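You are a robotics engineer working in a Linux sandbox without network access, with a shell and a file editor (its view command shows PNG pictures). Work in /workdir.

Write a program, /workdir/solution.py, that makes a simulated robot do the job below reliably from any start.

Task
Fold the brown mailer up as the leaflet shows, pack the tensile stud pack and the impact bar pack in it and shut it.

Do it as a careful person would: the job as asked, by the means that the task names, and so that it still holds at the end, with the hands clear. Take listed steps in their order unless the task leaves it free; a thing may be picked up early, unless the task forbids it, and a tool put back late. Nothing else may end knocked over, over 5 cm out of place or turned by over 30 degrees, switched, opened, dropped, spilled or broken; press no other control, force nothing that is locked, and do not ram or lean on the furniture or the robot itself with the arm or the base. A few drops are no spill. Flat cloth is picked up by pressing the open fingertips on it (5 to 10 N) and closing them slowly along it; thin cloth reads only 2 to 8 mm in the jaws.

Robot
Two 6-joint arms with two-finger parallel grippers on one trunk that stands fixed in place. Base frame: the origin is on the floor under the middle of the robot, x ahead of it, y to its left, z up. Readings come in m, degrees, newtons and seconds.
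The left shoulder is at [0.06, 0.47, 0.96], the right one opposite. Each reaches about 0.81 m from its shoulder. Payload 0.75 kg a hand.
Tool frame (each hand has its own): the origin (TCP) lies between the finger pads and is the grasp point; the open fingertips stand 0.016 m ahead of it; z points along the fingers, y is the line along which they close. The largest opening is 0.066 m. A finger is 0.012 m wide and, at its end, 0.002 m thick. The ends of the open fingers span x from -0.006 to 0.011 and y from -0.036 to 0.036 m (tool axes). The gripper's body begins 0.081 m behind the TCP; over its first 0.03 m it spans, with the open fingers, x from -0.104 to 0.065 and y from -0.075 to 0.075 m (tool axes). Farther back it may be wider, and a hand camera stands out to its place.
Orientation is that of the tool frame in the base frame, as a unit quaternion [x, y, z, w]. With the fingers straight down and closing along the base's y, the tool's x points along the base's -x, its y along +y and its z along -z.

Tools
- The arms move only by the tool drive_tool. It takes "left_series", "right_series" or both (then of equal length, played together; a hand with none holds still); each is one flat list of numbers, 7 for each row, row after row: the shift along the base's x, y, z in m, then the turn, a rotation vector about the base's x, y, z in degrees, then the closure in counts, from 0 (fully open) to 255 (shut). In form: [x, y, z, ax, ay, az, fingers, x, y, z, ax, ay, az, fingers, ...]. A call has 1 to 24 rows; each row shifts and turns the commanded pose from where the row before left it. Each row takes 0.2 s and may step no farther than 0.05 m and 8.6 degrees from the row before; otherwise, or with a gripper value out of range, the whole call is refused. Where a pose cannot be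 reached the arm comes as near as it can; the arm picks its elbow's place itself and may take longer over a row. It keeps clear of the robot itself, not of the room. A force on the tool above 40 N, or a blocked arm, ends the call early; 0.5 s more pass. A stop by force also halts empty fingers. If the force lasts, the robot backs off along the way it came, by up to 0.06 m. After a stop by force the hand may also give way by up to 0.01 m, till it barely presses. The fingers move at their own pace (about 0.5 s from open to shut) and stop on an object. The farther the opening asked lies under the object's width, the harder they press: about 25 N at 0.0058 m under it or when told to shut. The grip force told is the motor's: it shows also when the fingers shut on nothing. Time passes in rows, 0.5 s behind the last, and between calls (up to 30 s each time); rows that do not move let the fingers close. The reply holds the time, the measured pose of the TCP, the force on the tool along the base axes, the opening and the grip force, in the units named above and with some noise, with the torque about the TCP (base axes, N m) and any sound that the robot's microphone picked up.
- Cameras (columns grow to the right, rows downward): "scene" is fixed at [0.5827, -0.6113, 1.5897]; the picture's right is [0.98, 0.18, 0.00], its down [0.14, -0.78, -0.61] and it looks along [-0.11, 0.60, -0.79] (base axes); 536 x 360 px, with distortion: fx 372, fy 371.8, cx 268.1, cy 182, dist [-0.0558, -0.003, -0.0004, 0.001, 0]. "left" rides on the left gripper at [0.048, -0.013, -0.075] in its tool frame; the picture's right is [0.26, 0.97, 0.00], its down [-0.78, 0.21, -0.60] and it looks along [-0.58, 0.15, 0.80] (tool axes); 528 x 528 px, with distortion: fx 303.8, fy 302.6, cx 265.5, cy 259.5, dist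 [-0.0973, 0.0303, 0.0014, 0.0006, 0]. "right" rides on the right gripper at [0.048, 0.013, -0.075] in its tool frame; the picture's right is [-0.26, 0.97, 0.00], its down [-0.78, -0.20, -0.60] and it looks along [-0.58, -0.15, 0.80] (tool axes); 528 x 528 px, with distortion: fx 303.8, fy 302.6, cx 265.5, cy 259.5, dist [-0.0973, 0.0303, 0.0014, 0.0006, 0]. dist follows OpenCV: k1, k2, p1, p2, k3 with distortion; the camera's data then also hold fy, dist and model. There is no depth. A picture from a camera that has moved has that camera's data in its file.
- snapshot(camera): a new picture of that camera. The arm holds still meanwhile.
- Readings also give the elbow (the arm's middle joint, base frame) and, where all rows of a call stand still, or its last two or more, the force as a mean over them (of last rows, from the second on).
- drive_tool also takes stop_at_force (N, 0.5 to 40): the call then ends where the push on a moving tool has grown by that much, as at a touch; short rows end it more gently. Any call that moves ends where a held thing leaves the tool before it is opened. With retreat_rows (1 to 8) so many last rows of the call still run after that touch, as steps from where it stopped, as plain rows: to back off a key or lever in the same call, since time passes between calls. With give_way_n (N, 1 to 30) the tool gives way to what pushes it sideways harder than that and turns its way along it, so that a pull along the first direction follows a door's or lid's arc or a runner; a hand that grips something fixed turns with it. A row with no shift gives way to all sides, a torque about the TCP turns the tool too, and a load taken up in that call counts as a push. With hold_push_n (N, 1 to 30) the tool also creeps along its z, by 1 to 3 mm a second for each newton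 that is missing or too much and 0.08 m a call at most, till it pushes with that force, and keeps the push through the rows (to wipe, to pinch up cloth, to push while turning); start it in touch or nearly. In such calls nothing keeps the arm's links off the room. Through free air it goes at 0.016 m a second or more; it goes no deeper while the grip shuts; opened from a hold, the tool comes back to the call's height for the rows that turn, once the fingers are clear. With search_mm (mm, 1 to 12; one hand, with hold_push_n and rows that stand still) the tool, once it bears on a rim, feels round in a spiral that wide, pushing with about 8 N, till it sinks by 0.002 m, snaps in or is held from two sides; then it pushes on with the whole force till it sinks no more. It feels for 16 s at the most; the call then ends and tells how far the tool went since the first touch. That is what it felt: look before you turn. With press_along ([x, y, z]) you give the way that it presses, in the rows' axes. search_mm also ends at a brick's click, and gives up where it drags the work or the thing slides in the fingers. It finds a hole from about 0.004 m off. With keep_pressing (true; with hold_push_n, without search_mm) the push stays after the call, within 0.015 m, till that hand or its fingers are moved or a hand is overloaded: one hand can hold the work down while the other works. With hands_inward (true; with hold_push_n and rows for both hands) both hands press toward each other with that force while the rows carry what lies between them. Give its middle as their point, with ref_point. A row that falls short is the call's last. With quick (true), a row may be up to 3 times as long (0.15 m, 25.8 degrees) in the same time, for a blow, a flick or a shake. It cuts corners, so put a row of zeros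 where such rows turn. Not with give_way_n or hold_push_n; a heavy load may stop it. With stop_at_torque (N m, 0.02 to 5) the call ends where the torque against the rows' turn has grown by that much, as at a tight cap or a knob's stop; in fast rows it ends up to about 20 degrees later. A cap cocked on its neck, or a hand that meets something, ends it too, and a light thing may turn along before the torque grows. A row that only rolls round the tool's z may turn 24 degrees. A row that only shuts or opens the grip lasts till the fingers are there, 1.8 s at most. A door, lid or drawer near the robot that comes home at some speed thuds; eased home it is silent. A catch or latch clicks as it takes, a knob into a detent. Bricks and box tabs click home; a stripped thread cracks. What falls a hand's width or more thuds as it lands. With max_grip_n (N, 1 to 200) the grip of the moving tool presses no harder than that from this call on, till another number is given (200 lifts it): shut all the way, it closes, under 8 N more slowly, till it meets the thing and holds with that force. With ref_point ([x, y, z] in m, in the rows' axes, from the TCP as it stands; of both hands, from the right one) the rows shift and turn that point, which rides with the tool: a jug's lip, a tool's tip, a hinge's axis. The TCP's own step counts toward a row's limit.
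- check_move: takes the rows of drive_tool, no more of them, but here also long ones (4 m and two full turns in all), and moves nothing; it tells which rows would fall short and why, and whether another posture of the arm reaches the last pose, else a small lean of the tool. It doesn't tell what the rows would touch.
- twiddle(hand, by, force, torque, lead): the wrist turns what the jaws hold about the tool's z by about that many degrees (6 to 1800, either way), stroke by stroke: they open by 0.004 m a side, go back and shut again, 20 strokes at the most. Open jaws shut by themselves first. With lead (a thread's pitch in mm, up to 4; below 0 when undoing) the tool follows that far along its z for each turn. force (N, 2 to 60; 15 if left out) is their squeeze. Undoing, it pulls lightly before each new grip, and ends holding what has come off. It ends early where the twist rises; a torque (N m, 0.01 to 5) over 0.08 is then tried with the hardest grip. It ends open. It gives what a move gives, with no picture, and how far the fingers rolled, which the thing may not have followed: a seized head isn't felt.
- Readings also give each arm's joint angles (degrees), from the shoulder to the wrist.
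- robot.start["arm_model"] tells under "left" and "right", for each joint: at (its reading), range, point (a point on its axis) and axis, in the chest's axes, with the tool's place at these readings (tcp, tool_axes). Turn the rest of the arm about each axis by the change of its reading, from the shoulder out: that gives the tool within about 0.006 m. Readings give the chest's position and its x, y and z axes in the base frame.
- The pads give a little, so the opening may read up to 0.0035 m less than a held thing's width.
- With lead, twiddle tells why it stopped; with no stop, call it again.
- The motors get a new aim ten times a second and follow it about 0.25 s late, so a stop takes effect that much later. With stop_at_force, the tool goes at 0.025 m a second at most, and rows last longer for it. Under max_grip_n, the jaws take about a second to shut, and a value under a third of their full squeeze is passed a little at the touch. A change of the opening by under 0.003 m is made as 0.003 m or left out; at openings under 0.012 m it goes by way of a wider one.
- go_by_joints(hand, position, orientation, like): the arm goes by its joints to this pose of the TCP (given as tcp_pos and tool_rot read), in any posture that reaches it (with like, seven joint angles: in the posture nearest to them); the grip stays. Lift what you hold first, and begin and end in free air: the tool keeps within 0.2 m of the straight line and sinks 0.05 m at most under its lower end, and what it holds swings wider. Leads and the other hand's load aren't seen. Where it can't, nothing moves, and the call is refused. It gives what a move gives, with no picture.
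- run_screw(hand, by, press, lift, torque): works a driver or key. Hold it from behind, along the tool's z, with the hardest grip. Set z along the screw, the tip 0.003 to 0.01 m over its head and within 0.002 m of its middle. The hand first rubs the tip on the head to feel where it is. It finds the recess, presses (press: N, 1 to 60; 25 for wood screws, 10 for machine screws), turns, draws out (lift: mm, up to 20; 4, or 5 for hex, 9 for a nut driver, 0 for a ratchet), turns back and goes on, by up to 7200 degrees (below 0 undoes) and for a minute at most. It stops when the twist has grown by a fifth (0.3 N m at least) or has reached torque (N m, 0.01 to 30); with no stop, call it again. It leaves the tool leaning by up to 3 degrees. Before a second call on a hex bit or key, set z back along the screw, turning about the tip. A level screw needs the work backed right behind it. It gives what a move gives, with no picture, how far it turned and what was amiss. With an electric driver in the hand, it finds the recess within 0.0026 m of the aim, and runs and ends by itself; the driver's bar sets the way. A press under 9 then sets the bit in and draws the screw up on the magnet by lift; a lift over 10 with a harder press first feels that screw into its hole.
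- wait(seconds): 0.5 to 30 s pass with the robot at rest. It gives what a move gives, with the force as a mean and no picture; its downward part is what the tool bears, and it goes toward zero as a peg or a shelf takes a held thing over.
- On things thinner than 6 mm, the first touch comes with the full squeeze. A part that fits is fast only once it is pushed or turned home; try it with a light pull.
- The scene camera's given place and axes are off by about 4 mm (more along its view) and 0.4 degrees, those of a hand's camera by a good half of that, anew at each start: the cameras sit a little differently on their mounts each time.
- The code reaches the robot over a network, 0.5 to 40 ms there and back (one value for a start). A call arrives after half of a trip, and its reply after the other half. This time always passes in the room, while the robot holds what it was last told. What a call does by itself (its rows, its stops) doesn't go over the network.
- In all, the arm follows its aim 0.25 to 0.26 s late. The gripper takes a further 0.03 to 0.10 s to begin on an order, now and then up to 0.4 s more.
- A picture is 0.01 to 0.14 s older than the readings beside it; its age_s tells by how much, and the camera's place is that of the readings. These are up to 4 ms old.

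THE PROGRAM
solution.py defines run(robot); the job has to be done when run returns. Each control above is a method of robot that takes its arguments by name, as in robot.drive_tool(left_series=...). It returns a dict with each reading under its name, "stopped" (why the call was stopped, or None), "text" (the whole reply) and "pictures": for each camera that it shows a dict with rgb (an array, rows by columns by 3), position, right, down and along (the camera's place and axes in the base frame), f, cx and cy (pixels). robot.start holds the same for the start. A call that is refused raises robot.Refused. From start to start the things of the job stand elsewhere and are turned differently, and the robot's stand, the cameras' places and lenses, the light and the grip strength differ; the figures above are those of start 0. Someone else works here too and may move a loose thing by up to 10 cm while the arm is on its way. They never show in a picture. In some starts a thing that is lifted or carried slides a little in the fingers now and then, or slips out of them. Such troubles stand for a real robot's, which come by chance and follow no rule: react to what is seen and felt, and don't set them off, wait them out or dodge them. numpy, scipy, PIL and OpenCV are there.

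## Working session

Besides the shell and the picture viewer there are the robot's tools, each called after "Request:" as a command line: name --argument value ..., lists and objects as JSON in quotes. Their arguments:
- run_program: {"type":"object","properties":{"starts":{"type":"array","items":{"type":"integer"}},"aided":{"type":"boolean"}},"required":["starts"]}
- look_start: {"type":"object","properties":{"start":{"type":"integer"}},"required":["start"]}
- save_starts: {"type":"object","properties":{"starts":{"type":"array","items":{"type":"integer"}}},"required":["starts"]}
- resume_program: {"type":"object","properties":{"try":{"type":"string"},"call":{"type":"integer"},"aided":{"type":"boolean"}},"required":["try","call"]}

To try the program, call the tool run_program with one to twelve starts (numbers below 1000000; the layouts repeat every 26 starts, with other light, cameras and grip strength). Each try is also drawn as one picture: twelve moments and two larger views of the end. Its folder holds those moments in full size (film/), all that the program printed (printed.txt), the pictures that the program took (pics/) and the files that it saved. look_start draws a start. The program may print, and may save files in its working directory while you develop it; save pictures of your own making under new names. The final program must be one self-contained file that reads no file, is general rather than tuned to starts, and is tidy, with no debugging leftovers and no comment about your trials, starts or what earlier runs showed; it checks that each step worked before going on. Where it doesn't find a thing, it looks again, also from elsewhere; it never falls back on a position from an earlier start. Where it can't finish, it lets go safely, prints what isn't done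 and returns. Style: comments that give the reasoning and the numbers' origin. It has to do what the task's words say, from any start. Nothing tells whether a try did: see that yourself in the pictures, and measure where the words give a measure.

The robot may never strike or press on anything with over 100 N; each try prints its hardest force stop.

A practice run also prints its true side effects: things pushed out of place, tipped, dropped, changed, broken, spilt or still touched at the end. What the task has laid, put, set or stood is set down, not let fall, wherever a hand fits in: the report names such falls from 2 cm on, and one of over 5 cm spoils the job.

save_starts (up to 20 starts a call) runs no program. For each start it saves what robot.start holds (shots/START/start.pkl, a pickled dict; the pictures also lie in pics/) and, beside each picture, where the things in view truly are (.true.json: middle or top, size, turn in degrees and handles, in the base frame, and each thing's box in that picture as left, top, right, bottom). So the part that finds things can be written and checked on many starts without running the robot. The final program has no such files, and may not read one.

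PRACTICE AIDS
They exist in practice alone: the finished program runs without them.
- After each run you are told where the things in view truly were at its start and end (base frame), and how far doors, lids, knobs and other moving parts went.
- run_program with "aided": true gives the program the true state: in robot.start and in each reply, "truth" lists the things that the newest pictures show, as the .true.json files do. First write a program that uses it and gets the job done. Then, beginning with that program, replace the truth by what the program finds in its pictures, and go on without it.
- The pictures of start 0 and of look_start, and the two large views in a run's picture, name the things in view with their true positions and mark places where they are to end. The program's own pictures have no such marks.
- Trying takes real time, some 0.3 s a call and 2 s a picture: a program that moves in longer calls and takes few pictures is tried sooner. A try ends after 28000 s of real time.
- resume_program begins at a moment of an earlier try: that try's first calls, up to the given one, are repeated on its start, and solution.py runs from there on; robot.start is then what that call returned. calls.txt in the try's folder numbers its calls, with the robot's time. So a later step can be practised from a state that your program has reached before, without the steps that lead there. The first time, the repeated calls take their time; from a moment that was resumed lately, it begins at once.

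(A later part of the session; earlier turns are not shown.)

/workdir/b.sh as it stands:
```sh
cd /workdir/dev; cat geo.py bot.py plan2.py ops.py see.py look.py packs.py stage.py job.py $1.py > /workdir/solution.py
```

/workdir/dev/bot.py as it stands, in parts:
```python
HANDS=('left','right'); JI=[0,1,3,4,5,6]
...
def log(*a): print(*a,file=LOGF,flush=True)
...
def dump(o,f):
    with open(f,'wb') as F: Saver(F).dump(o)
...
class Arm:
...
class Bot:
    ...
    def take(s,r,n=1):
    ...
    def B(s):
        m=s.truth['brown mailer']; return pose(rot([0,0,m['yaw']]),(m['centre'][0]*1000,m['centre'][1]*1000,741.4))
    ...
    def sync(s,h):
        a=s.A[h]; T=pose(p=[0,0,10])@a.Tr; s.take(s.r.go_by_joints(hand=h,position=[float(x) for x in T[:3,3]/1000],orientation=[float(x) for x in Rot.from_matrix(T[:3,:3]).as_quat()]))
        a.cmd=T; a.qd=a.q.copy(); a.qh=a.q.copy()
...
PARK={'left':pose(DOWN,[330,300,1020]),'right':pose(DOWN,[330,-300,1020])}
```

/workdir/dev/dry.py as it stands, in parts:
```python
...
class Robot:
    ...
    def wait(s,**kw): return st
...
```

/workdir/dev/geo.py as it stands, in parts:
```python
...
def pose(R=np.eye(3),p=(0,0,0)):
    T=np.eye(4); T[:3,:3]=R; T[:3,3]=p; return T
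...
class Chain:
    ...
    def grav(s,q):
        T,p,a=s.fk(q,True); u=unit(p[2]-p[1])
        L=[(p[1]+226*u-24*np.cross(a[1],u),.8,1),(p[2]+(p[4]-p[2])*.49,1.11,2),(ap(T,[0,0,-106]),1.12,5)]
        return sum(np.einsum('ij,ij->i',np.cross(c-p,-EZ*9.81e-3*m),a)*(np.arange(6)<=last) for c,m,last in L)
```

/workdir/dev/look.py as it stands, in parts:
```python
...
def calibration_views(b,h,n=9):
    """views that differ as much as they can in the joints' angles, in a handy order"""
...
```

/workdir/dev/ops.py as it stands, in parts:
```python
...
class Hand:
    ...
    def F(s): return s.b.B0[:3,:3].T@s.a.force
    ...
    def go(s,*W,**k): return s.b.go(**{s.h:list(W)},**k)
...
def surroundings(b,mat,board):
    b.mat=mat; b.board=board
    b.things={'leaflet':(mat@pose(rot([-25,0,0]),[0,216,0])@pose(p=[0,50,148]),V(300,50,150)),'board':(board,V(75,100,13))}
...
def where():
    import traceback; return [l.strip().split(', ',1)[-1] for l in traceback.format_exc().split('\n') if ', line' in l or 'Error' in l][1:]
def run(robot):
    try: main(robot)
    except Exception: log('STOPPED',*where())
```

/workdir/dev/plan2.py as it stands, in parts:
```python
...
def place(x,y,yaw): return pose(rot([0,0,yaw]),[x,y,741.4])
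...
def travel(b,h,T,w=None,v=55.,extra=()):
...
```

```bash
cd /workdir; cat dev/packs.py dev/job.py dev/e50.py dev/off.py
```

```text
KINDS={'tensile stud pack':(V(110,42,17),V(95,32),(1,-1,0)),'impact bar pack':(V(62,48,17),V(51,38),(1,0,-1))}; PADS=V(4.5,0,11)
class Pack:
    def __init__(s,name,T): s.name=name; s.size=KINDS[name][0]; s.T=T; s.seen=False
    def label(s,T=None): return Label(*KINDS[s.name][1:],.3,(s.T if T is None else T).copy(),8.5)
    @property
    def points(s): return np.stack(np.meshgrid(*[np.linspace(-d/2,d/2,int(d/9)+2) for d in s.size]),-1).reshape(-1,3)
    @property
    def cloud(s): return ap(s.T,s.points)
    @property
    def solid(s): return s.T,s.size/2
def yaw_of(T): return np.degrees(np.arctan2(T[1,0],T[0,0]))
def wrap(a,span=360): return (a+span/2)%span-span/2
LEANS=range(-50,51,5)
def grasp_turn(l,t,f): return rot(EX*t)@rot(EY*l)@frame(-EZ,EY*f)
def standing(b): return [v for k,v in b.things.items() if k!='board']
def carry_way(b,pack,goal,via,high):
    """pick the pack, carry it level at the height high by way of via, and set it on goal; poses are in the base frame"""
    d=wrap(yaw_of(goal)-yaw_of(pack.T),180); C=[((l,t,f),d+k) for l in LEANS for t in(-8,-4,0,4,8) for f in(1,-1) for k in(-180,0,180) if abs(d+k)<200]; w=pack.size[1]
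    A=rot(EZ*yaw_of(pack.T)); R0=np.array([A@grasp_turn(*g) for g,_ in C]); R1=np.array([A@grasp_turn(g[0],0,g[2]) for g,_ in C]); turn=np.array([t for _,t in C])
    l,t=np.array([g[:2] for g,_ in C]).T; cost=(l/25)**2+(t/4)**2+(turn/150)**2
    def at(p,R,w,**k): return At(p,R,w,PADS,B=I4,things=standing(b),**k)
    p=pack.T[:3,3]+np.outer(abs(t)/8,EZ*1.5)-EZ*.5; q=goal[:3,3]-EZ*.5; up=lambda p,z:p*[1,1,0]+EZ*z; R2=spin(EZ,turn)@R1
    S=[at(p,R0,66,back=75),at(p,R0,66,back=30),at(p,R0,66,cost=cost),at(p+EZ*min(25,high-pack.T[2,3]),R0,w)]
    S+=[at(up(p+(via-p)*u,high),spin(EZ,turn*max(u-.2,0)/.8)@R1,w) for u in(.2,.4,.6,.8,1)]
    return S+[at(up(q,high),R2,w),at(q+EZ*8,R2,w),at(q,R2,w+7),at(q+EZ*24,R2,w+7)]
def drag_way(b,pack,to):
    p=pack.T[:3,3]+EZ*pack.size[2]/2; q=V(*to,p[2]); i=ANY[:,2,2]<-np.cos(np.radians(55))
    at=lambda p,**k:At(p,ANY[i],n=-EZ,B=I4,things=standing(b),cost=(1+ANY[i,2,2])*4,**k); return [at(p,back=60),at(p+EZ*10),at(p),at(q),at(q+EZ*50)]
def grasp_costs(b,p,yaw,things,tilts=(0,)):
    """cost of each lean and flip of the grasp, for packs lying at these places"""
    G=np.array([grasp_turn(l,t,f) for l in LEANS for f in(1,-1) for t in tilts]); R=spin(EZ,np.asarray(yaw,float))[:,None]@G; T=np.tile(I4,(*R.shape[:2],1,1)); T[...,:3,:3]=R; T[...,:3,3]=p[:,None]-R@PADS+EZ*10
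    T=T.reshape(-1,4,4); c=np.full(len(T),999.); i=np.where(Reach(b.R.ch)(T)[3]>15)[0]
    if len(i): c[i]=penalty(margins(b,'right',T[i],66,(),(),(),None,things)[0])
    return (c.reshape(len(p),-1,len(tilts))+(np.array(tilts)/4)**2).min(2)+np.repeat((np.array(LEANS)/35)**2,2)
def free_places(b,pack,p,yaw,solids):
    """which of these places have room for the pack, wholly on the board or wholly off it, and its height there"""
    C=pack.points; C=C[C[:,2]>5]; C=C@np.swapaxes(spin(EZ,np.asarray(yaw,float)),1,2)+p[:,None]; tall=lambda T,h:gap_box(C,T,h+EZ*99,0).min(1)
    on=(abs(ap(inv(b.board),p)[:,:2])<V(75,100)-20).all(1); ok=on|(tall(b.board,V(75,100,0))>8); m=ap(inv(b.mat),p)
    return ok&(m[:,1]>-205)&(m[:,1]<100)&np.all([tall(*s)>0 for s in solids],0),np.where(on,756.5,np.where((abs(m[:,:2])<200).all(1),748.5,746.5))
def box_solids(b): return [(b.B0,V(100,63,60)),(b.B0@pose(rot(EX*(b.ang['back']+b.ang['lid'])),[0,62,59])@pose(p=[0,86,0]),V(137,86,2))]
def regrasp_place(b,pack,goal,other,keep=()):
    """a place that the pack can be carried to, and from which it can be carried on to goal"""
    p=np.array([(x,y,752.) for x in range(280,561,20) for y in range(-380,-59,20)]); p=p[np.linalg.norm((p-SH['right'])[:,:2],axis=1)<620]; yaw=np.tile(np.arange(0,180,20.),len(p)); p=np.repeat(p,9,0)
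    ok,z=free_places(b,pack,p,yaw,[(b.B0,V(125,85,0)),*[(o.T,o.size/2+22) for o in other],*keep]); p[:,2]=z; p,yaw=p[ok],yaw[ok]
    if not len(p): return []
    c=np.concatenate([grasp_costs(b,p[i],yaw[i],box_solids(b)) for i in np.array_split(np.arange(len(p)),len(p)//150+1)]); c0=grasp_costs(b,pack.T[None,:3,3],[yaw_of(pack.T)],box_solids(b),(-8,-4,0,4,8))[0]
    both=lambda u:np.minimum((c+u).min(1),(c+u[::-1]).min(1)); total=both(c0)+np.minimum(both(goal),40)+np.linalg.norm(p-pack.T[:3,3],axis=1)/60
    return [pose(rot(EZ*yaw[i]),p[i]) for i in np.argsort(total)[:6] if total[i]<130]
def goal_costs(b,pack,goal,other):
    R=np.array([rot(EZ*yaw_of(goal))@grasp_turn(l,0,f) for l in LEANS for f in(1,-1)]); T=At(goal[:3,3],R,pt=PADS).T
    return penalty(margins(b,'right',T,pack.size[1]+7,np.vstack([card(b.B0,b.ang),*[o.cloud for o in other]]),(),(),None,())[0])
def drag_goal(b,pack,other):
    """where to drag a pack that lies too far out, and what a grasp costs there"""
    D=np.array([r*hor(a) for r in range(20,151,10) for a in range(0,360,15)]); p=pack.T[:3,3]+D; yaw=np.full(len(D),yaw_of(pack.T)); ok,z=free_places(b,pack,p,yaw,[(b.B0,V(140,90,0))]); ok&=abs(z-p[:,2])<5
    for o in other:
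        for u in np.linspace(.15,1,7): ok&=gap_box(pack.cloud+u*D[:,None],o.T,o.size/2+EZ*20,0).min(1)>6
    reach=np.linalg.norm((p-SH['right'])[:,:2],axis=1); c=np.minimum(grasp_costs(b,p,yaw,box_solids(b)).min(1),200)+np.linalg.norm(D,axis=1)/30+over(reach,0,570)/8+999*~ok; i=c.argmin(); return p[i],c[i]
def choose_move(b,pack,goal,other):
    """the next thing to do so that the pack gets to its goal in the box"""
    s=Hand(b,'right')
    def try_carry(P,G,via,high,rest):
        W=s.plan(carry_way(b,P,G,via,high),same=True,strict=False,avoid=(),extra=[o.cloud for o in rest]); return W if b.last<70 else None
    def aside(P,wish,rest,keep=()):
        for G in regrasp_place(b,P,wish,rest,keep):
            W=try_carry(P,G,G[:3,3],max(G[2,3],P.T[2,3])+24,rest)
            if W: return 'aside',P,W,G
    W=try_carry(pack,goal,ap(b.B0,[190,-20,0]),b.B0[2,3]+85,other)
    if W: return 'in',pack,W,goal
    wish=goal_costs(b,pack,goal,other); move=aside(pack,wish-wish.min(),other)
    if move: return move
    to,c=drag_goal(b,pack,other); best,c0=drag_goal(b,pack,())
    if c>c0+25:
        lane=[(pose(pack.T[:3,:3],p),pack.size/2+15) for p in np.linspace(pack.T[:3,3],best,5)]; move=aside(other[0],np.zeros(2*len(LEANS)),[pack],lane)
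        if move: return move
    return 'drag',pack,s.plan(drag_way(b,pack,to[:2]),same=True,strict=False,avoid=(),extra=[o.cloud for o in other]),pose(pack.T[:3,:3],to)
def rest_height(b,p):
    """the height of the middle of a pack that lies flat at p"""
    inside=lambda T,*half:(abs(ap(inv(T),p)[:2])<half).all()
    return b.B0[2,3]+(15.1 if inside(b.board,75,100) else 9.9 if inside(b.B0,92,60) else 7.1 if inside(b.mat,200,200) else 5.1)
def pack_view(b,P):
    a=b.R; T,q,c=view_poses(b,'right',P.T[:3,3],(200,250,300),90); eyes=(T@a.HE)[:,:3,3]; D=eyes-P.T[:3,3]; cams=c+np.linalg.norm(D,axis=1)/40+(np.linalg.norm(D[:,:2],axis=1)/D[:,2])**2*3+abs(q-a.qd).max(1)/50
    travel(b,'right',T[cams.argmin()],66); b.take(b.r.wait(seconds=.5)); return b.snap('right')
def see_pack(b,P,known=True):
    for k in range(not known,3):
        L=P.label()
        if k:
            X=near(b.board,150,4,87,6) if k==1 else grid((230,800,5),(-420,300,5),(0,180,8)); L.T[2,3]=b.B0[2,3]+12; search(L,b.snap('scene'),X,3,24); P.T=L.T
        cam=pack_view(b,P); L=P.label(); search(L,cam,near(L.T,36 if k else 15,3,15,3),2.5,32); L.T[2,3]=rest_height(b,L.T[:3,3]); search(L,cam,near(L.T,12,1.5,6,2),2.5,32); share=refine(L,[cam],(5,5,.5,.3,.3,4),(5,3,2,2))
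        if b.truth:
            t=b.truth[P.name]; T=pose(rot(EZ*t['yaw']),np.array(t['centre'])*1000); dump((cam,P.name,T),f'pack_{b.n}.pkl'); log('  see',P.name[:3],k,'%.2f'%share,T[:3,3].round(),t['yaw'],t['tilt'],'err',(L.T-T)[:3,3].round(1),round(wrap(yaw_of(L.T)-t['yaw'],180),1),'in box',ap(inv(b.B()),T[:3,3]).round(),round(wrap(t['yaw']-yaw_of(b.B()),180)))
            if USE_TRUTH and (share<.6 or np.linalg.norm((L.T-T)[:3,3])>4): P.T=T; return
        if share>.6: P.T=pose(rot(EZ*yaw_of(L.T)),L.T[:3,3]); return
    raise Stop()
def drag(b,W):
    R=Hand(b,'right'); R.arrive(W[:2]); R.follow(W[2:3],v=20); R.go((W[2].T,-EZ*5,None),hold=1,free=False); R.go((W[3].T,-EZ*5,None),v=40,free=False); R.say('dragged'); R.go((W[3].T,O,None),W[4].T)
def held(b,P,rel):
    cam=b.snap('right'); L=P.label(b.R.T@rel); share=refine(L,[cam],(4,4,3,5,5,5),(25,16,10,6,3,2)); D=inv(rel)@inv(b.R.T)@L.T; log('  held %.2f'%share,L.count,round(b.R.w),D[:3,3].round(1),rv(D[:3,:3]).round(1)); dump((cam,P.name,b.R.T@rel),f'held_{b.n}.pkl')
def carry(b,P,W,G):
    R=Hand(b,'right'); R.arrive(W[:2]); held(b,P,inv(b.R.T)@P.T); R.follow(W[2:3],80,free=True); b.settle('right'); b.grip('right',255,6,max_grip_n=10); R.say('grip'); need(abs(R.a.w-P.size[1])<5); rel=inv(b.R.T)@P.T
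    R.go(W[3].T,v=60); held(b,P,rel); R.go(*[w.T for w in W[4:11]],v=120); b.settle('right'); R.say('over'); held(b,P,rel); P.T=b.R.T@rel; need(abs(R.a.w-P.size[1])<5)
    R.go(W[11].T,v=20,hold=1,free=False); R.say('down'); b.grip('right',cnt(P.size[1]+7),4,max_grip_n=200); R.go(W[12].T,v=40); P.T=G
def push_back(b):
    R=Hand(b,'right'); b.grip('right',255,3); U=ANY[ANY[:,2,2]<-.8]
    S=[At(R.aim,[R.R],pt=R.a.pt)]+[At(p,U,n=EY,cost=(U[:,0,1]*3)**2) for p in((0,-26,36),(0,-31,9),(0,15,9),(0,5,40),(0,0,90))]
    W=R.plan(S,'push',turn=25); R.follow(W[1:3],free=True); R.follow(W[3:4],v=25); R.follow(W[4:],free=True)
def in_box(b,P): p=ap(inv(b.B0),P.cloud); return (abs(p[:,:2])<(93,63)).all() and p[:,2].max()<42
def put_in(b,P,G,o):
    R=Hand(b,'right'); travel(b,'left',PARK['left'])
    for k in range(6):
        see_pack(b,P,P.seen); P.seen=True
        if in_box(b,P): return
        if not in_box(b,o): see_pack(b,o,o.seen); o.seen=True
        kind,Q,W,T=choose_move(b,P,b.B0@G,[o]); log('move',kind,Q.name,round(b.last),b.low); need(b.last<150)
        if kind=='drag': drag(b,W); Q.T=T; continue
        carry(b,Q,W,T)
        if kind=='in' and P is b.packs[0]: push_back(b); P.T=b.B0@pose(p=[0,37,10])
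        else: R.go(R.T(R.aim+EZ*70))
def wings(b):
    L,R=Hand(b,'left'),Hand(b,'right'); L.names=R.names=('wingL','wingR','lid','back','tuck')
    def let_go(s,sx): b.grip(s.h,cnt(14),3,max_grip_n=200); p=s.aim-s.R[:,2]*30; s.go(s.T(p),s.T(p+(sx*35,0,10)),s.T(p+(sx*45,0,70)),v=60)
    WL=L.plan(wing_way(b,'L',b.ang['lid']),'wing',avoid=(),same=True); WR=R.plan(wing_way(b,'R',-2),'wing',avoid=(),same=True)
    L.arrive(WL[:2]); glance(b,'right'); L.follow(WL[2:3],80,free=True); b.settle('left'); b.grip('left',255,6,max_grip_n=14); L.say('pinched'); L.follow(WL[3:6],v=40); b.ang['lid']=-2; L.say('up',True)
    R.arrive(WR[:3]); b.grip('right',255,6,max_grip_n=14); R.say('pinched')
    b.go(left=[w.T for w in WL[6:16]],right=[w.T for w in WR[6:16]],v=40,w=25,free=False); b.ang.update(lid=46,wingL=90,wingR=90); L.dwell(10); let_go(L,-1); L.say('L free',True)
    W=L.plan(lid_way(b,-10,75,(47,54,61,68)),'lid'); L.arrive(W[:2]); L.follow(W[2:3],v=25,hold=2); let_go(R,1); R.say('R free',True)
    L.follow(W[3:],v=40,hold=2); L.dwell(25); L.say('held',True); b.ang['lid']=52; L.follow(W[-2:0:-1],loaded=False,v=50); L.leave(); look(b,lid=(-10,75),tuck=(-14,14),wingL=(0,96,4),wingR=(0,96,4))
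def tuck(b):
    L,R=Hand(b,'left'),Hand(b,'right'); L.names=R.names=('wingL','wingR','lid','back','tuck'); t0=b.ang['tuck']; T=[]
    if t0<35: T=R.plan(tuck_way(b,'R'),'tuck',avoid=(),same=True); b.ang['tuck']=50
    C=R.plan(corner_way(b,1),'corner',avoid=(),same=True); b.ang['tuck']=t0
    S=L.plan(backstop_way(b),'stop',avoid=volume(b,'right',T+C),same=True); L.arrive(S[:2]); glance(b,'right'); L.follow(S[2:],v=20,hold=1); L.say('stop'); b.holder=('left',0)
    if T:
        R.arrive(T[:3]); b.grip('right',255,6,max_grip_n=14); R.say('pinched'); R.follow(T[4:10],w=30); R.say('bent',True)
        R.dwell(10); R.follow(T[10:12]); b.grip('right',cnt(14),3,max_grip_n=200); b.ang['tuck']=50; R.follow(T[13:],v=60,free=True); R.look(lid=(36,70),tuck=(0,80)); b.mark('creased')
    C=R.plan(corner_way(b,1),'corner',same=True); R.arrive(C[:2])
    for w in C[2:]: R.follow([w],v=30); R.say(f'corner {w.ang}',True)
    b.ang.update(lid=73,tuck=100); R.leave(); L.leave(); look(b,lid=(40,94),tuck=(20,116,3))
def press_home(b):
    L=Hand(b,'left'); L.names=('wingL','wingR','lid','back','tuck','front')
    W=L.plan(lid_way(b,0,95,(b.ang['lid'],82,91),4),'lid'); L.arrive(W[:2]); L.follow(W[2:],v=25,hold=2)
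    L.to(L.p,f=-EZ*8,hold=3); L.dwell(25); b.ang.update(lid=91,tuck=89); L.leave(); look(b,lid=(60,96,1))
STAGES=['back','front','sides','close']
def position(b,stage):
    for _ in range(4):
        W=choose_pose(b,STAGES[STAGES.index(stage):])
        if not W: break
        log('position',stage,[(*map(round,T[:2,3]),round(yaw_of(T))) for T in W]); (move_box if b.ang['back']>60 else shift)(b,W[0])
def withdraw(b):
    b.holder=None
    for h in HANDS:
        s=Hand(b,h); s.a.qd=s.a.q.copy(); s.a.f=O
        b.grip(h,cnt(min(66,s.a.w+10)),3,max_grip_n=200)
        try: s.leave()
        except (Stop,RuntimeError): log('withdraw',*where())
    look(b)
def step(b,name,stage,done,op,tries=3):
    for k in range(tries):
        if done(): break
        b.mark(name); log('=====',name,k)
        try: position(b,stage); op()
        except (Stop,RuntimeError): log('FAILED',*where()); withdraw(b)
    log('DONE' if done() else 'GAVE UP',name,{k:round(v) for k,v in b.true.items() if abs(v)>1.5}); need(done())
def job(b,last=''):
    A=lambda n:b.ang[n]; eared=lambda:max(A(e+k) for e in('fear','bear') for k in'LR')>40; T,I=b.packs
    steps=[('back','back',lambda:A('back')>70 or eared(),lambda:raise_back(b)),('front','front',lambda:A('front')>72 or eared(),lambda:raise_front(b))]
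    steps+=[('ears'+k,'sides',lambda k=k:min(A('fear'+k),A('bear'+k))>=75,lambda k=k:fold_ears(b,k)) for k in'RL']+[('side'+k,'sides',lambda k=k:k in b.latched,lambda k=k:roll_side(b,k)) for k in'RL']
    steps+=[('tensile','close',lambda:in_box(b,T),lambda:put_in(b,T,pose(p=[0,-5,10]),I)),('impact','close',lambda:in_box(b,I),lambda:put_in(b,I,pose(rot(EZ*90),[30,-19,10]),T))]
    steps+=[('wings','close',lambda:A('lid')>42 and min(A('wingL'),A('wingR'))>60,lambda:(look(b),wings(b))),('tuck','close',lambda:A('tuck')>80,lambda:tuck(b)),('press','close',lambda:A('lid')+A('back')>177,lambda:press_home(b))]
    for s in steps:
        step(b,*s)
        if s[0]==last: break
    b.mark('end')
def begin(robot):
    b=Bot(robot); survey(b); b.packs=[Pack(n,b.board) for n in KINDS]; look(b); return b
def main(robot):
    b=begin(robot); job(b)
# offline helper: b = Bot on a saved start without a robot
import sys,pickle,json,os,time,numpy as np
os.makedirs('/tmp/dry',exist_ok=True); os.chdir('/tmp/dry')
for f in('geo','bot','plan2','ops','see','look','packs','stage','job'): exec(open(f'/workdir/dev/{f}.py').read())
def log(*a): print(*a)
class Fake: pass
def bot(n=4):
    r=Fake(); r.start=pickle.load(open(f'/workdir/shots/{n}/start.pkl','rb')); b=Bot(r); b.ang={n:0. for n in HINGES}
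    for h,a in b.A.items(): a.qd=Reach(a.ch)(PARK[h][None])[0][0]
    return b
def show(W):
    for w in W:
        z=-w.R[:,2]; print('   ',w.p.round(),'lean',round(np.degrees(np.arccos(z[2]))),'az',round(np.degrees(np.arctan2(z[1],z[0]))),'camx',w.R[:,0].round(1),'q',w.q.round(),w.low)
def truth(n):
    T={t['name']:t for t in json.load(open(f'/workdir/shots/{n}/pics/000_scene.true.json'))['things']}; m=T['brown mailer']
    return place(m['centre'][0]*1000,m['centre'][1]*1000,m['yaw']),[np.array(T[k]['centre'])*1000 for k in('tensile stud pack','impact bar pack')],T
def cost(b,h,S,**k): plan(b,h,S,'',avoid=(),strict=False,**k); return round(b.last)
def world(b,n):
    B,packs,T=truth(n); b.B0=B; surroundings(b,pickle.load(open('/workdir/dev/mats.pkl','rb'))[n%26],pose(rot(EZ*T['tensile stud pack']['yaw']),[*np.mean(packs,0)[:2],752])); return B,packs,T
```

```bash
cd /workdir; cat sum.sh last.sh crop.sh; ls runs/082_start11 | head -50; grep -v resync runs/082_start11/log.txt | cut -c1-260 | tail -62
```

```text
# sum.sh N : one line per step for the last N runs
for d in $(ls -d /workdir/runs/* | tail -${1:-1}); do echo "$(basename $d): $(grep -c . $d/log.txt) lines; last: $(grep -E '^DONE' $d/log.txt | tail -1 | tr -d "',:" | cut -c1-220)"; grep -E '^STOP' $d/log.txt | sed 's/File "[^"]*", //g; s/[^ ]*solution.py", //g' | cut -c1-230; done
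d=$(ls -d /workdir/runs/* | tail -1); echo $d; cut -c1-${1:-200} $d/log.txt | tail -${2:-80}
# sh crop.sh x0 y0 x1 y1 scale cols files...  -> view/m.png
python3 - "$@" <<'P'
import sys,cv2
sys.path.insert(0,'/workdir'); from mont import mont
x0,y0,x1,y1=map(int,sys.argv[1:5]); sc=float(sys.argv[5]); ims=[]
for f in sys.argv[7:]:
    i=cv2.resize(cv2.imread(f)[y0:y1,x0:x1],None,fx=sc,fy=sc,interpolation=cv2.INTER_CUBIC); cv2.putText(i,f.split('/')[-1],(3,14),0,0.45,(0,255,255),1); ims.append(i)
cv2.imwrite('/workdir/view/m.png',mont(ims,int(sys.argv[6])))
P
cal.pkl
calls.txt
film
film.png
log.txt
look_103.pkl
look_130.pkl
look_159.pkl
look_185.pkl
look_219.pkl
look_241.pkl
look_261.pkl
look_282.pkl
look_300.pkl
look_323.pkl
look_344.pkl
look_375.pkl
look_384.pkl
look_417.pkl
look_436.pkl
look_454.pkl
look_79.pkl
pics
printed.txt
solution.py
state_159.pkl
state_219.pkl
state_300.pkl
state_344.pkl
state_417.pkl
state_436.pkl
state_79.pkl
MARK earsL call 300 t 0
===== earsL 0
plan bearL left 14 {}
plan fearL left 124 {'finger': -3, 'touch': 7}
plan hold right 1 {}
306 glance 0.94 443 470 [-0.  0.] 0.0
309 hold w=0 r tip [30.9  0.7  2.1] err [0.9 0.7 0. ] P [  0.5  -0.7 -11.1] raw 5 14 box [-1.  1. -0.] -86.0 0
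plan bearL left 11 {'touch': 6}
314 bearL0 w=0 l tip [-75.   32.   35.6] err [-1.7 -2.4 -1. ] P [3.5 2.9 2.9] raw 8 18 box [-1.  1. -0.] -86.0 0 bearL=124.6 back=73.6
315 bearL1 w=0 l tip [-62.7  45.5  35.7] err [-1.3  1.4  2.3] P [ 7.   5.4 -0.3] raw 4 17 box [-1.  1. -0.] -86.0 0 bearL=145.7 back=68.6
316 bearL2 w=0 l tip [-59.9  47.1  32.9] err [-1.1 -0.3  0.6] P [7.8 6.1 0.6] raw 8 17 box [-1.  1. -0.] -86.0 0 bearL=150.6 back=68.5
323 look 0.96 431 err [ 0.7 -0.2] -0.1 {'back': (68, -1), 'bearL': (91, -3)}
plan fearL left 13 {'finger': 2, 'touch': 7}
331 fearL0 w=0 l tip [-73.9 -33.9  32.7] err [-0.7 -1.  -2.8] P [-5.  -4.1  5. ] raw 8 14 box [-1.  0. -0.] -86.0 0 fearL=127.8 front=74.2
332 fearL1 w=0 l tip [-64.6 -42.   31.6] err [-2.5 -0.3 -1.3] P [-2.9 -3.3  3.2] raw 7 15 box [-1.  0. -0.] -86.0 0 fearL=143.5 front=72.3
333 fearL2 w=0 l tip [-61.7 -46.2  29.4] err [-2.4 -1.1 -2.5] P [-1.3 -2.4  3.1] raw 4 14 box [-1.  0. -0.] -86.0 0 fearL=151.1 front=71.9
344 look 0.86 640 err [ 0.2 -0.7] -0.0 {'front': (72, 0), 'fearL': (92, 0)}
DONE earsL {'back': 68, 'bearL': 91, 'front': 72, 'fearL': 92, 'lid': -19, 'bearR': 93, 'fearR': 92}
MARK sideR call 344 t 0
===== sideR 0
plan pry right 0 {}
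plan lift right 1 {}
plan hold left 1 {}
351 glance 0.88 387 438 [ 0.1 -0.1] 0.0
357 hold w=0 l tip [-0.1  1.7  2.8] err [-0.1  1.7  0.7] P [  0.5  -0.1 -18.8] raw 18 3 box [-0.  1. -0.] -86.0 0
363 top w=66 r tip [216.4   0.5   0.9] err [ 0.7  0.5 -0.5] P [-0.8  0.6 -2.8] raw 17 13 box [ 1.  2. -0.] -86.0 0 outerR=1.0 topR=-1.1 innerR=-1.7 front=71.9 back=68.5
367 push w=66 r tip [221.6  -4.   -6. ] err [ 1.4 -4.  -4.1] P [-10.    1.6  -0.1] raw 19 20 box [-0.  1. -0.] -86.0 0 outerR=1.5 topR=-1.8 innerR=-2.3 front=71.9 back=68.5
368 eased w=66 r tip [221.7  -4.1  -5.3] err [ 0.  -0.1 -0.1] P [-9.4  0.3  1.5] raw 19 13 box [-0.  1. -0.] -86.0 0 outerR=2.5 topR=-1.3 innerR=-4.4 front=71.9 back=68.5
369 pry w=66 r tip [191.6  -8.   44.4] err [-6.3 -4.   0.4] P [-0.6 -1.7  1.5] raw 18 6 box [-0.  1. -0.] -86.0 0 outerR=8.7 topR=13.7 innerR=36.5 front=71.9 back=68.5
375 look 0.89 368 err [1.2 0.1] -0.0 {'innerR': (15, -1)}
plan lift right 1 {}
378 lift w=0 r tip [79.9 -3.8 97.2] err [-0.3 -3.8  2.5] P [-10.1   6.4 -17.4] raw 17 12 box [-1. -0. -0.] -86.0 0 outerR=88.9 topR=8.4 innerR=25.4 front=71.9 back=68.5
384 look 0.92 345 err [ 1.5 -0.4] 0.1 {'outerR': (42, 0), 'innerR': (16, 1)}
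plan brace left 0 {}
392 braced w=66 r tip [216.5 -33.5 178.6] err [0.2 0.  2.6] P [ 2.8 -2.8  2.1] raw 18 4 box [-2. -1. -0.] -86.0 0 outerR=41.5? topR=2.5 innerR=16.0 front=92.2 back=92.1
plan roll right 4 {}
398 top w=34 r tip [72.  -4.7 66.2] err [-0.8 -4.7  0.5] P [ -5.8   4.6 -19.4] raw 17 11 box [-2. -1. -0.] -86.0 0 outerR=90.5 topR=51.3 innerR=35.1 front=92.2? back=92.1
399 down w=34 r tip [63.6 -9.8  9.6] err [-2.4 -9.8 -0.4] P [-3.4  4.5 -2.2] raw 16 15 box [-2. -1. -0.] -86.0 0 outerR=89.8 topR=69.4 innerR=84.6 front=91.4 back=91.4
402 half w=20 r tip [ 86.8 -11.6   7.7] err [ -5.2 -11.6  -3.3] P [-1.   3.5  5.8] raw 9 17 box [-4. -4.  1.] -84.0 0 outerR=89.1 topR=68.9 innerR=99.9 front=84.2 back=84.6
403 shut w=8 r tip [ 90.7 -11.5   7.8] err [ -4.3 -11.5  -3.2] P [-1.8  4.1  5.1] raw 10 15 box [-5. -4.  1.] -84.0 0 outerR=90.0 topR=69.6 innerR=110.5 front=84.1 back=84.5
405 out w=37 r tip [ 89.1 -21.6  72.9] err [ -1.6 -10.6  -5.9] P [-2.4  3.5  8.3] raw 7 6 box [  9. -25.  54.] -82.0 31 outerR=87.7 topR=54.0 innerR=95.8 front=83.3 back=83.9?
410 press w=10 r tip [94.7 -1.  54.6] err [ 0.7 -1.  -5.9] P [ 1.6 -1.5 -4.9] raw 8 8 box [ -0. -14.  48.] -78.0 32 outerR=90.3 topR=62.7 innerR=117.0 front=82.5 back=82.7
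lost 0.14
417 look 0.11 63 err [ 25.4 156.8] -41.9 {'front': (81, -10), 'back': (83, -15), 'fearL': (67, 25), 'bearL': (76, 15), 'fearR': (88, 4), 'bearR': (86, 6), 'outerR': (48, 13), 'topR': (38, 46), 'innerR': (68, 28)}
MARK sideR call 417 t 0
===== sideR 1
position sides [(365, 55, -86)]
move left 4 {} [365.  55.] -86
426 glance 0.21 48 226 [-1.4  4. ] -0.2
FAILED line 1033, in position line 640, in move_box line 801, in glance line 646, in need
lost 0.1
436 look 0.16 97 err [-28.8   1. ] 12.6 {'back': (77, 6)}
MARK sideR call 436 t 0
===== sideR 2
position sides [(365, 55, -86)]
move left 3 {} [365.  55.] -86
444 glance 0.19 43 223 [0.2 2.8] -0.5
FAILED line 1033, in position line 640, in move_box line 801, in glance line 646, in need
lost 0.15
454 look 0.13 79 err [-66.9  -6.4] 6.3 {'front': (82, 3), 'back': (77, 2)}
GAVE UP sideR {'back': 77, 'bearL': 76, 'front': 82, 'fearL': 67, 'lid': -21, 'outerR': 48, 'bearR': 86, 'fearR': 88, 'innerR': 68, 'topR': 38}
STOPPED line 1062, in main line 1056, in job line 1048, in step line 646, in need
```

```bash
cd /workdir; for n in 11 14 7; do echo == $n; grep -c resync runs/082_start$n/log.txt; done; grep -nE 'resync|travel|MARK|ODD' runs/082_start11/log.txt | cut -c1-200 | head -70; head -20 runs/082_start11/calls.txt | cut -c1-200
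```

```text
== 11
43
== 14
27
== 7
19
2:resync left 4.6 0.7
3:resync left 5.8 1.0
4:resync left 5.8 1.3
5:resync left 5.7 0.7
6:resync left 4.7 0.8
7:resync right 4.6 0.8
8:resync right 6.9 0.8
9:resync right 4.3 1.0
10:resync right 3.7 1.9
17:MARK back call 79 t 0
23:resync right 4.0 2.6
25:resync right 4.1 1.5
31:resync right 7.6 2.7
54:resync right 7.4 1.6
57:MARK front call 159 t 0
62:resync right 4.7 1.5
67:resync right 8.3 2.3
73:resync right 11.2 0.6
79:resync right 5.3 1.3
82:MARK earsR call 219 t 0
86:resync right 4.7 3.2
87:resync left 7.4 0.9
88:resync left 6.2 0.2
92:resync right 5.6 2.3
97:resync right 4.4 2.3
109:resync right 1.3 3.2
115:resync right 5.8 1.0
119:resync right 4.1 1.0
122:MARK earsL call 300 t 0
127:resync right 13.0 3.1
136:resync left 4.2 0.9
140:resync left 5.6 0.4
141:resync right 9.1 3.4
144:MARK sideR call 344 t 0
149:resync left 3.6 1.9
152:resync right 6.6 3.2
157:resync right 5.0 2.4
163:resync left 5.2 1.5
170:resync right 12.2 3.4
172:resync right 14.4 2.2
174:resync right 8.6 1.2
175:resync right 28.2 5.4
178:MARK sideR call 417 t 0
182:resync right 12.6 3.4
183:resync left 3.9 1.8
186:resync right 9.6 3.3
189:MARK sideR call 436 t 0
193:resync right 8.7 3.0
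194:resync left 4.1 0.3
197:resync right 7.4 2.7
1 0.8 s go_by_joints
2 1.6 s go_by_joints
3 4.7 s drive_tool
4 4.7 s snapshot
5 13.3 s drive_tool
6 14.3 s wait
7 14.3 s snapshot
8 19.7 s drive_tool
9 20.6 s drive_tool
10 21.7 s wait
11 21.7 s snapshot
12 24.9 s drive_tool
13 25.9 s wait
14 25.9 s snapshot
15 31.3 s drive_tool
16 34.3 s drive_tool
17 35.3 s wait
18 35.3 s snapshot
19 40.7 s drive_tool
20 45.2 s drive_tool
```

View /workdir/runs/082_start11/film.png

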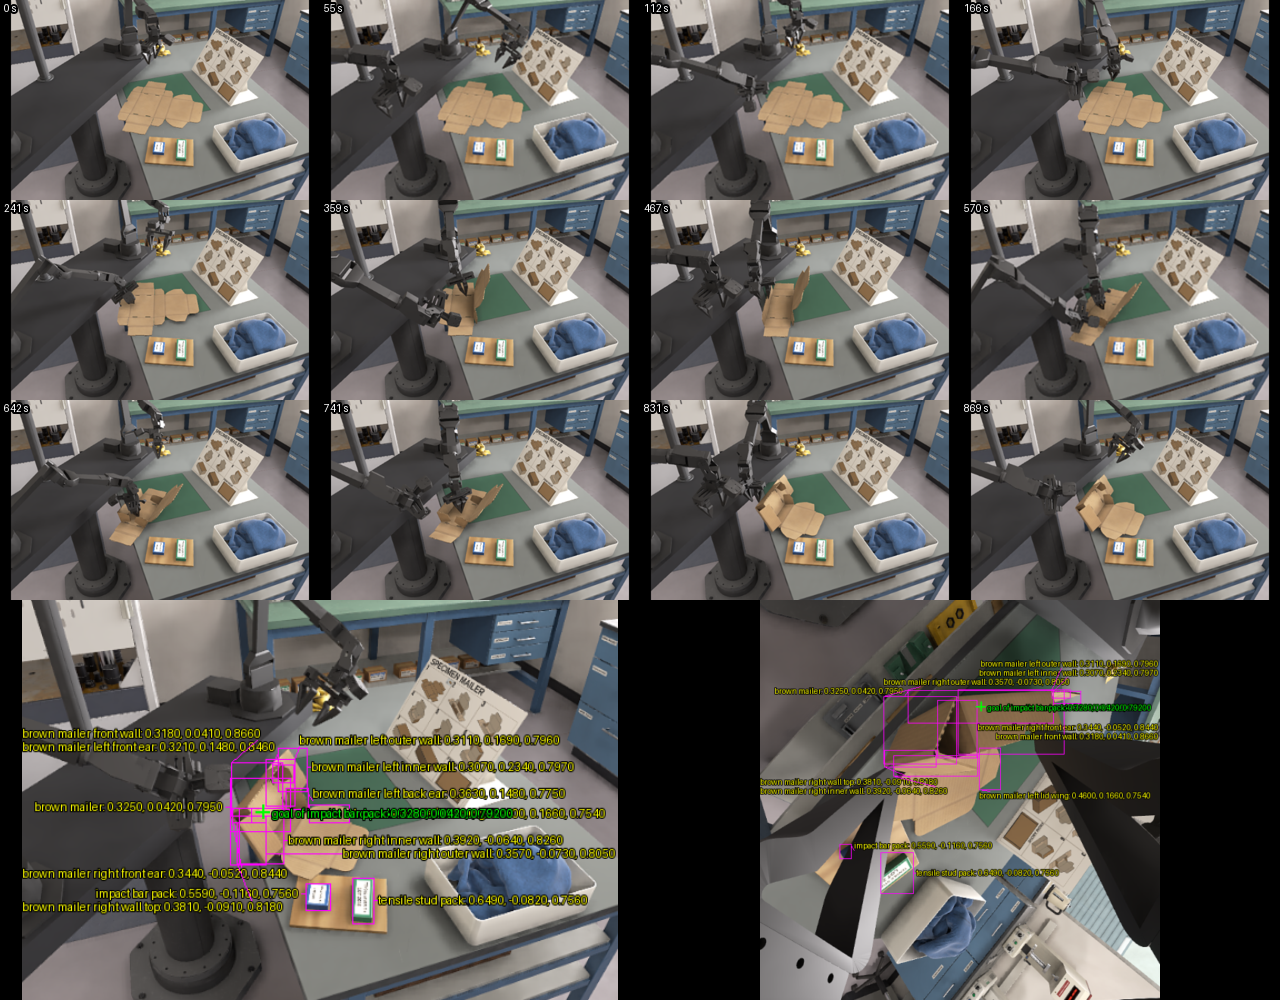

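```bash
cd /workdir; cat > dev/e51.py <<'E'
def main(robot):
    b=Bot(robot); D=[]
    def learn(s):
        D.append(dict(h=s.h,qd=s.qd.copy(),qc=s.qc.copy(),q=s.q.copy(),s=s.s.copy(),run=s.run.copy(),g=s.ch.grav(s.qd),cmd=s.cmd.copy(),Tr=s.Tr.copy(),F=s.F.copy(),n=b.n)); s.qh=s.q.copy(); s.run*=0
    Arm.learn=learn
    b.B0=b.B(); b.sync('left'); b.sync('right'); b.go(**PARK); surroundings(b,place(450,250,-45),place(600,-200,0)); rng=np.random.default_rng(1)
    for h in HANDS:
        a=b.A[h]
        for k,T in enumerate(calibration_views(b,h,10)):
            try:
                travel(b,h,T,66,60); b.take(b.r.wait(seconds=.5)); D[-1]['q2']=a.q.copy()
                b.go(**{h:pose(p=rng.normal(size=3)*8+[0,0,8])@a.goal},v=60)
            except (Stop,RuntimeError): log('fail',*where()); break
        travel(b,h,PARK[h],66,60)
    dump((D,b.A),'servo.pkl')
E
sh b.sh e51
```

```text
(no output)
```

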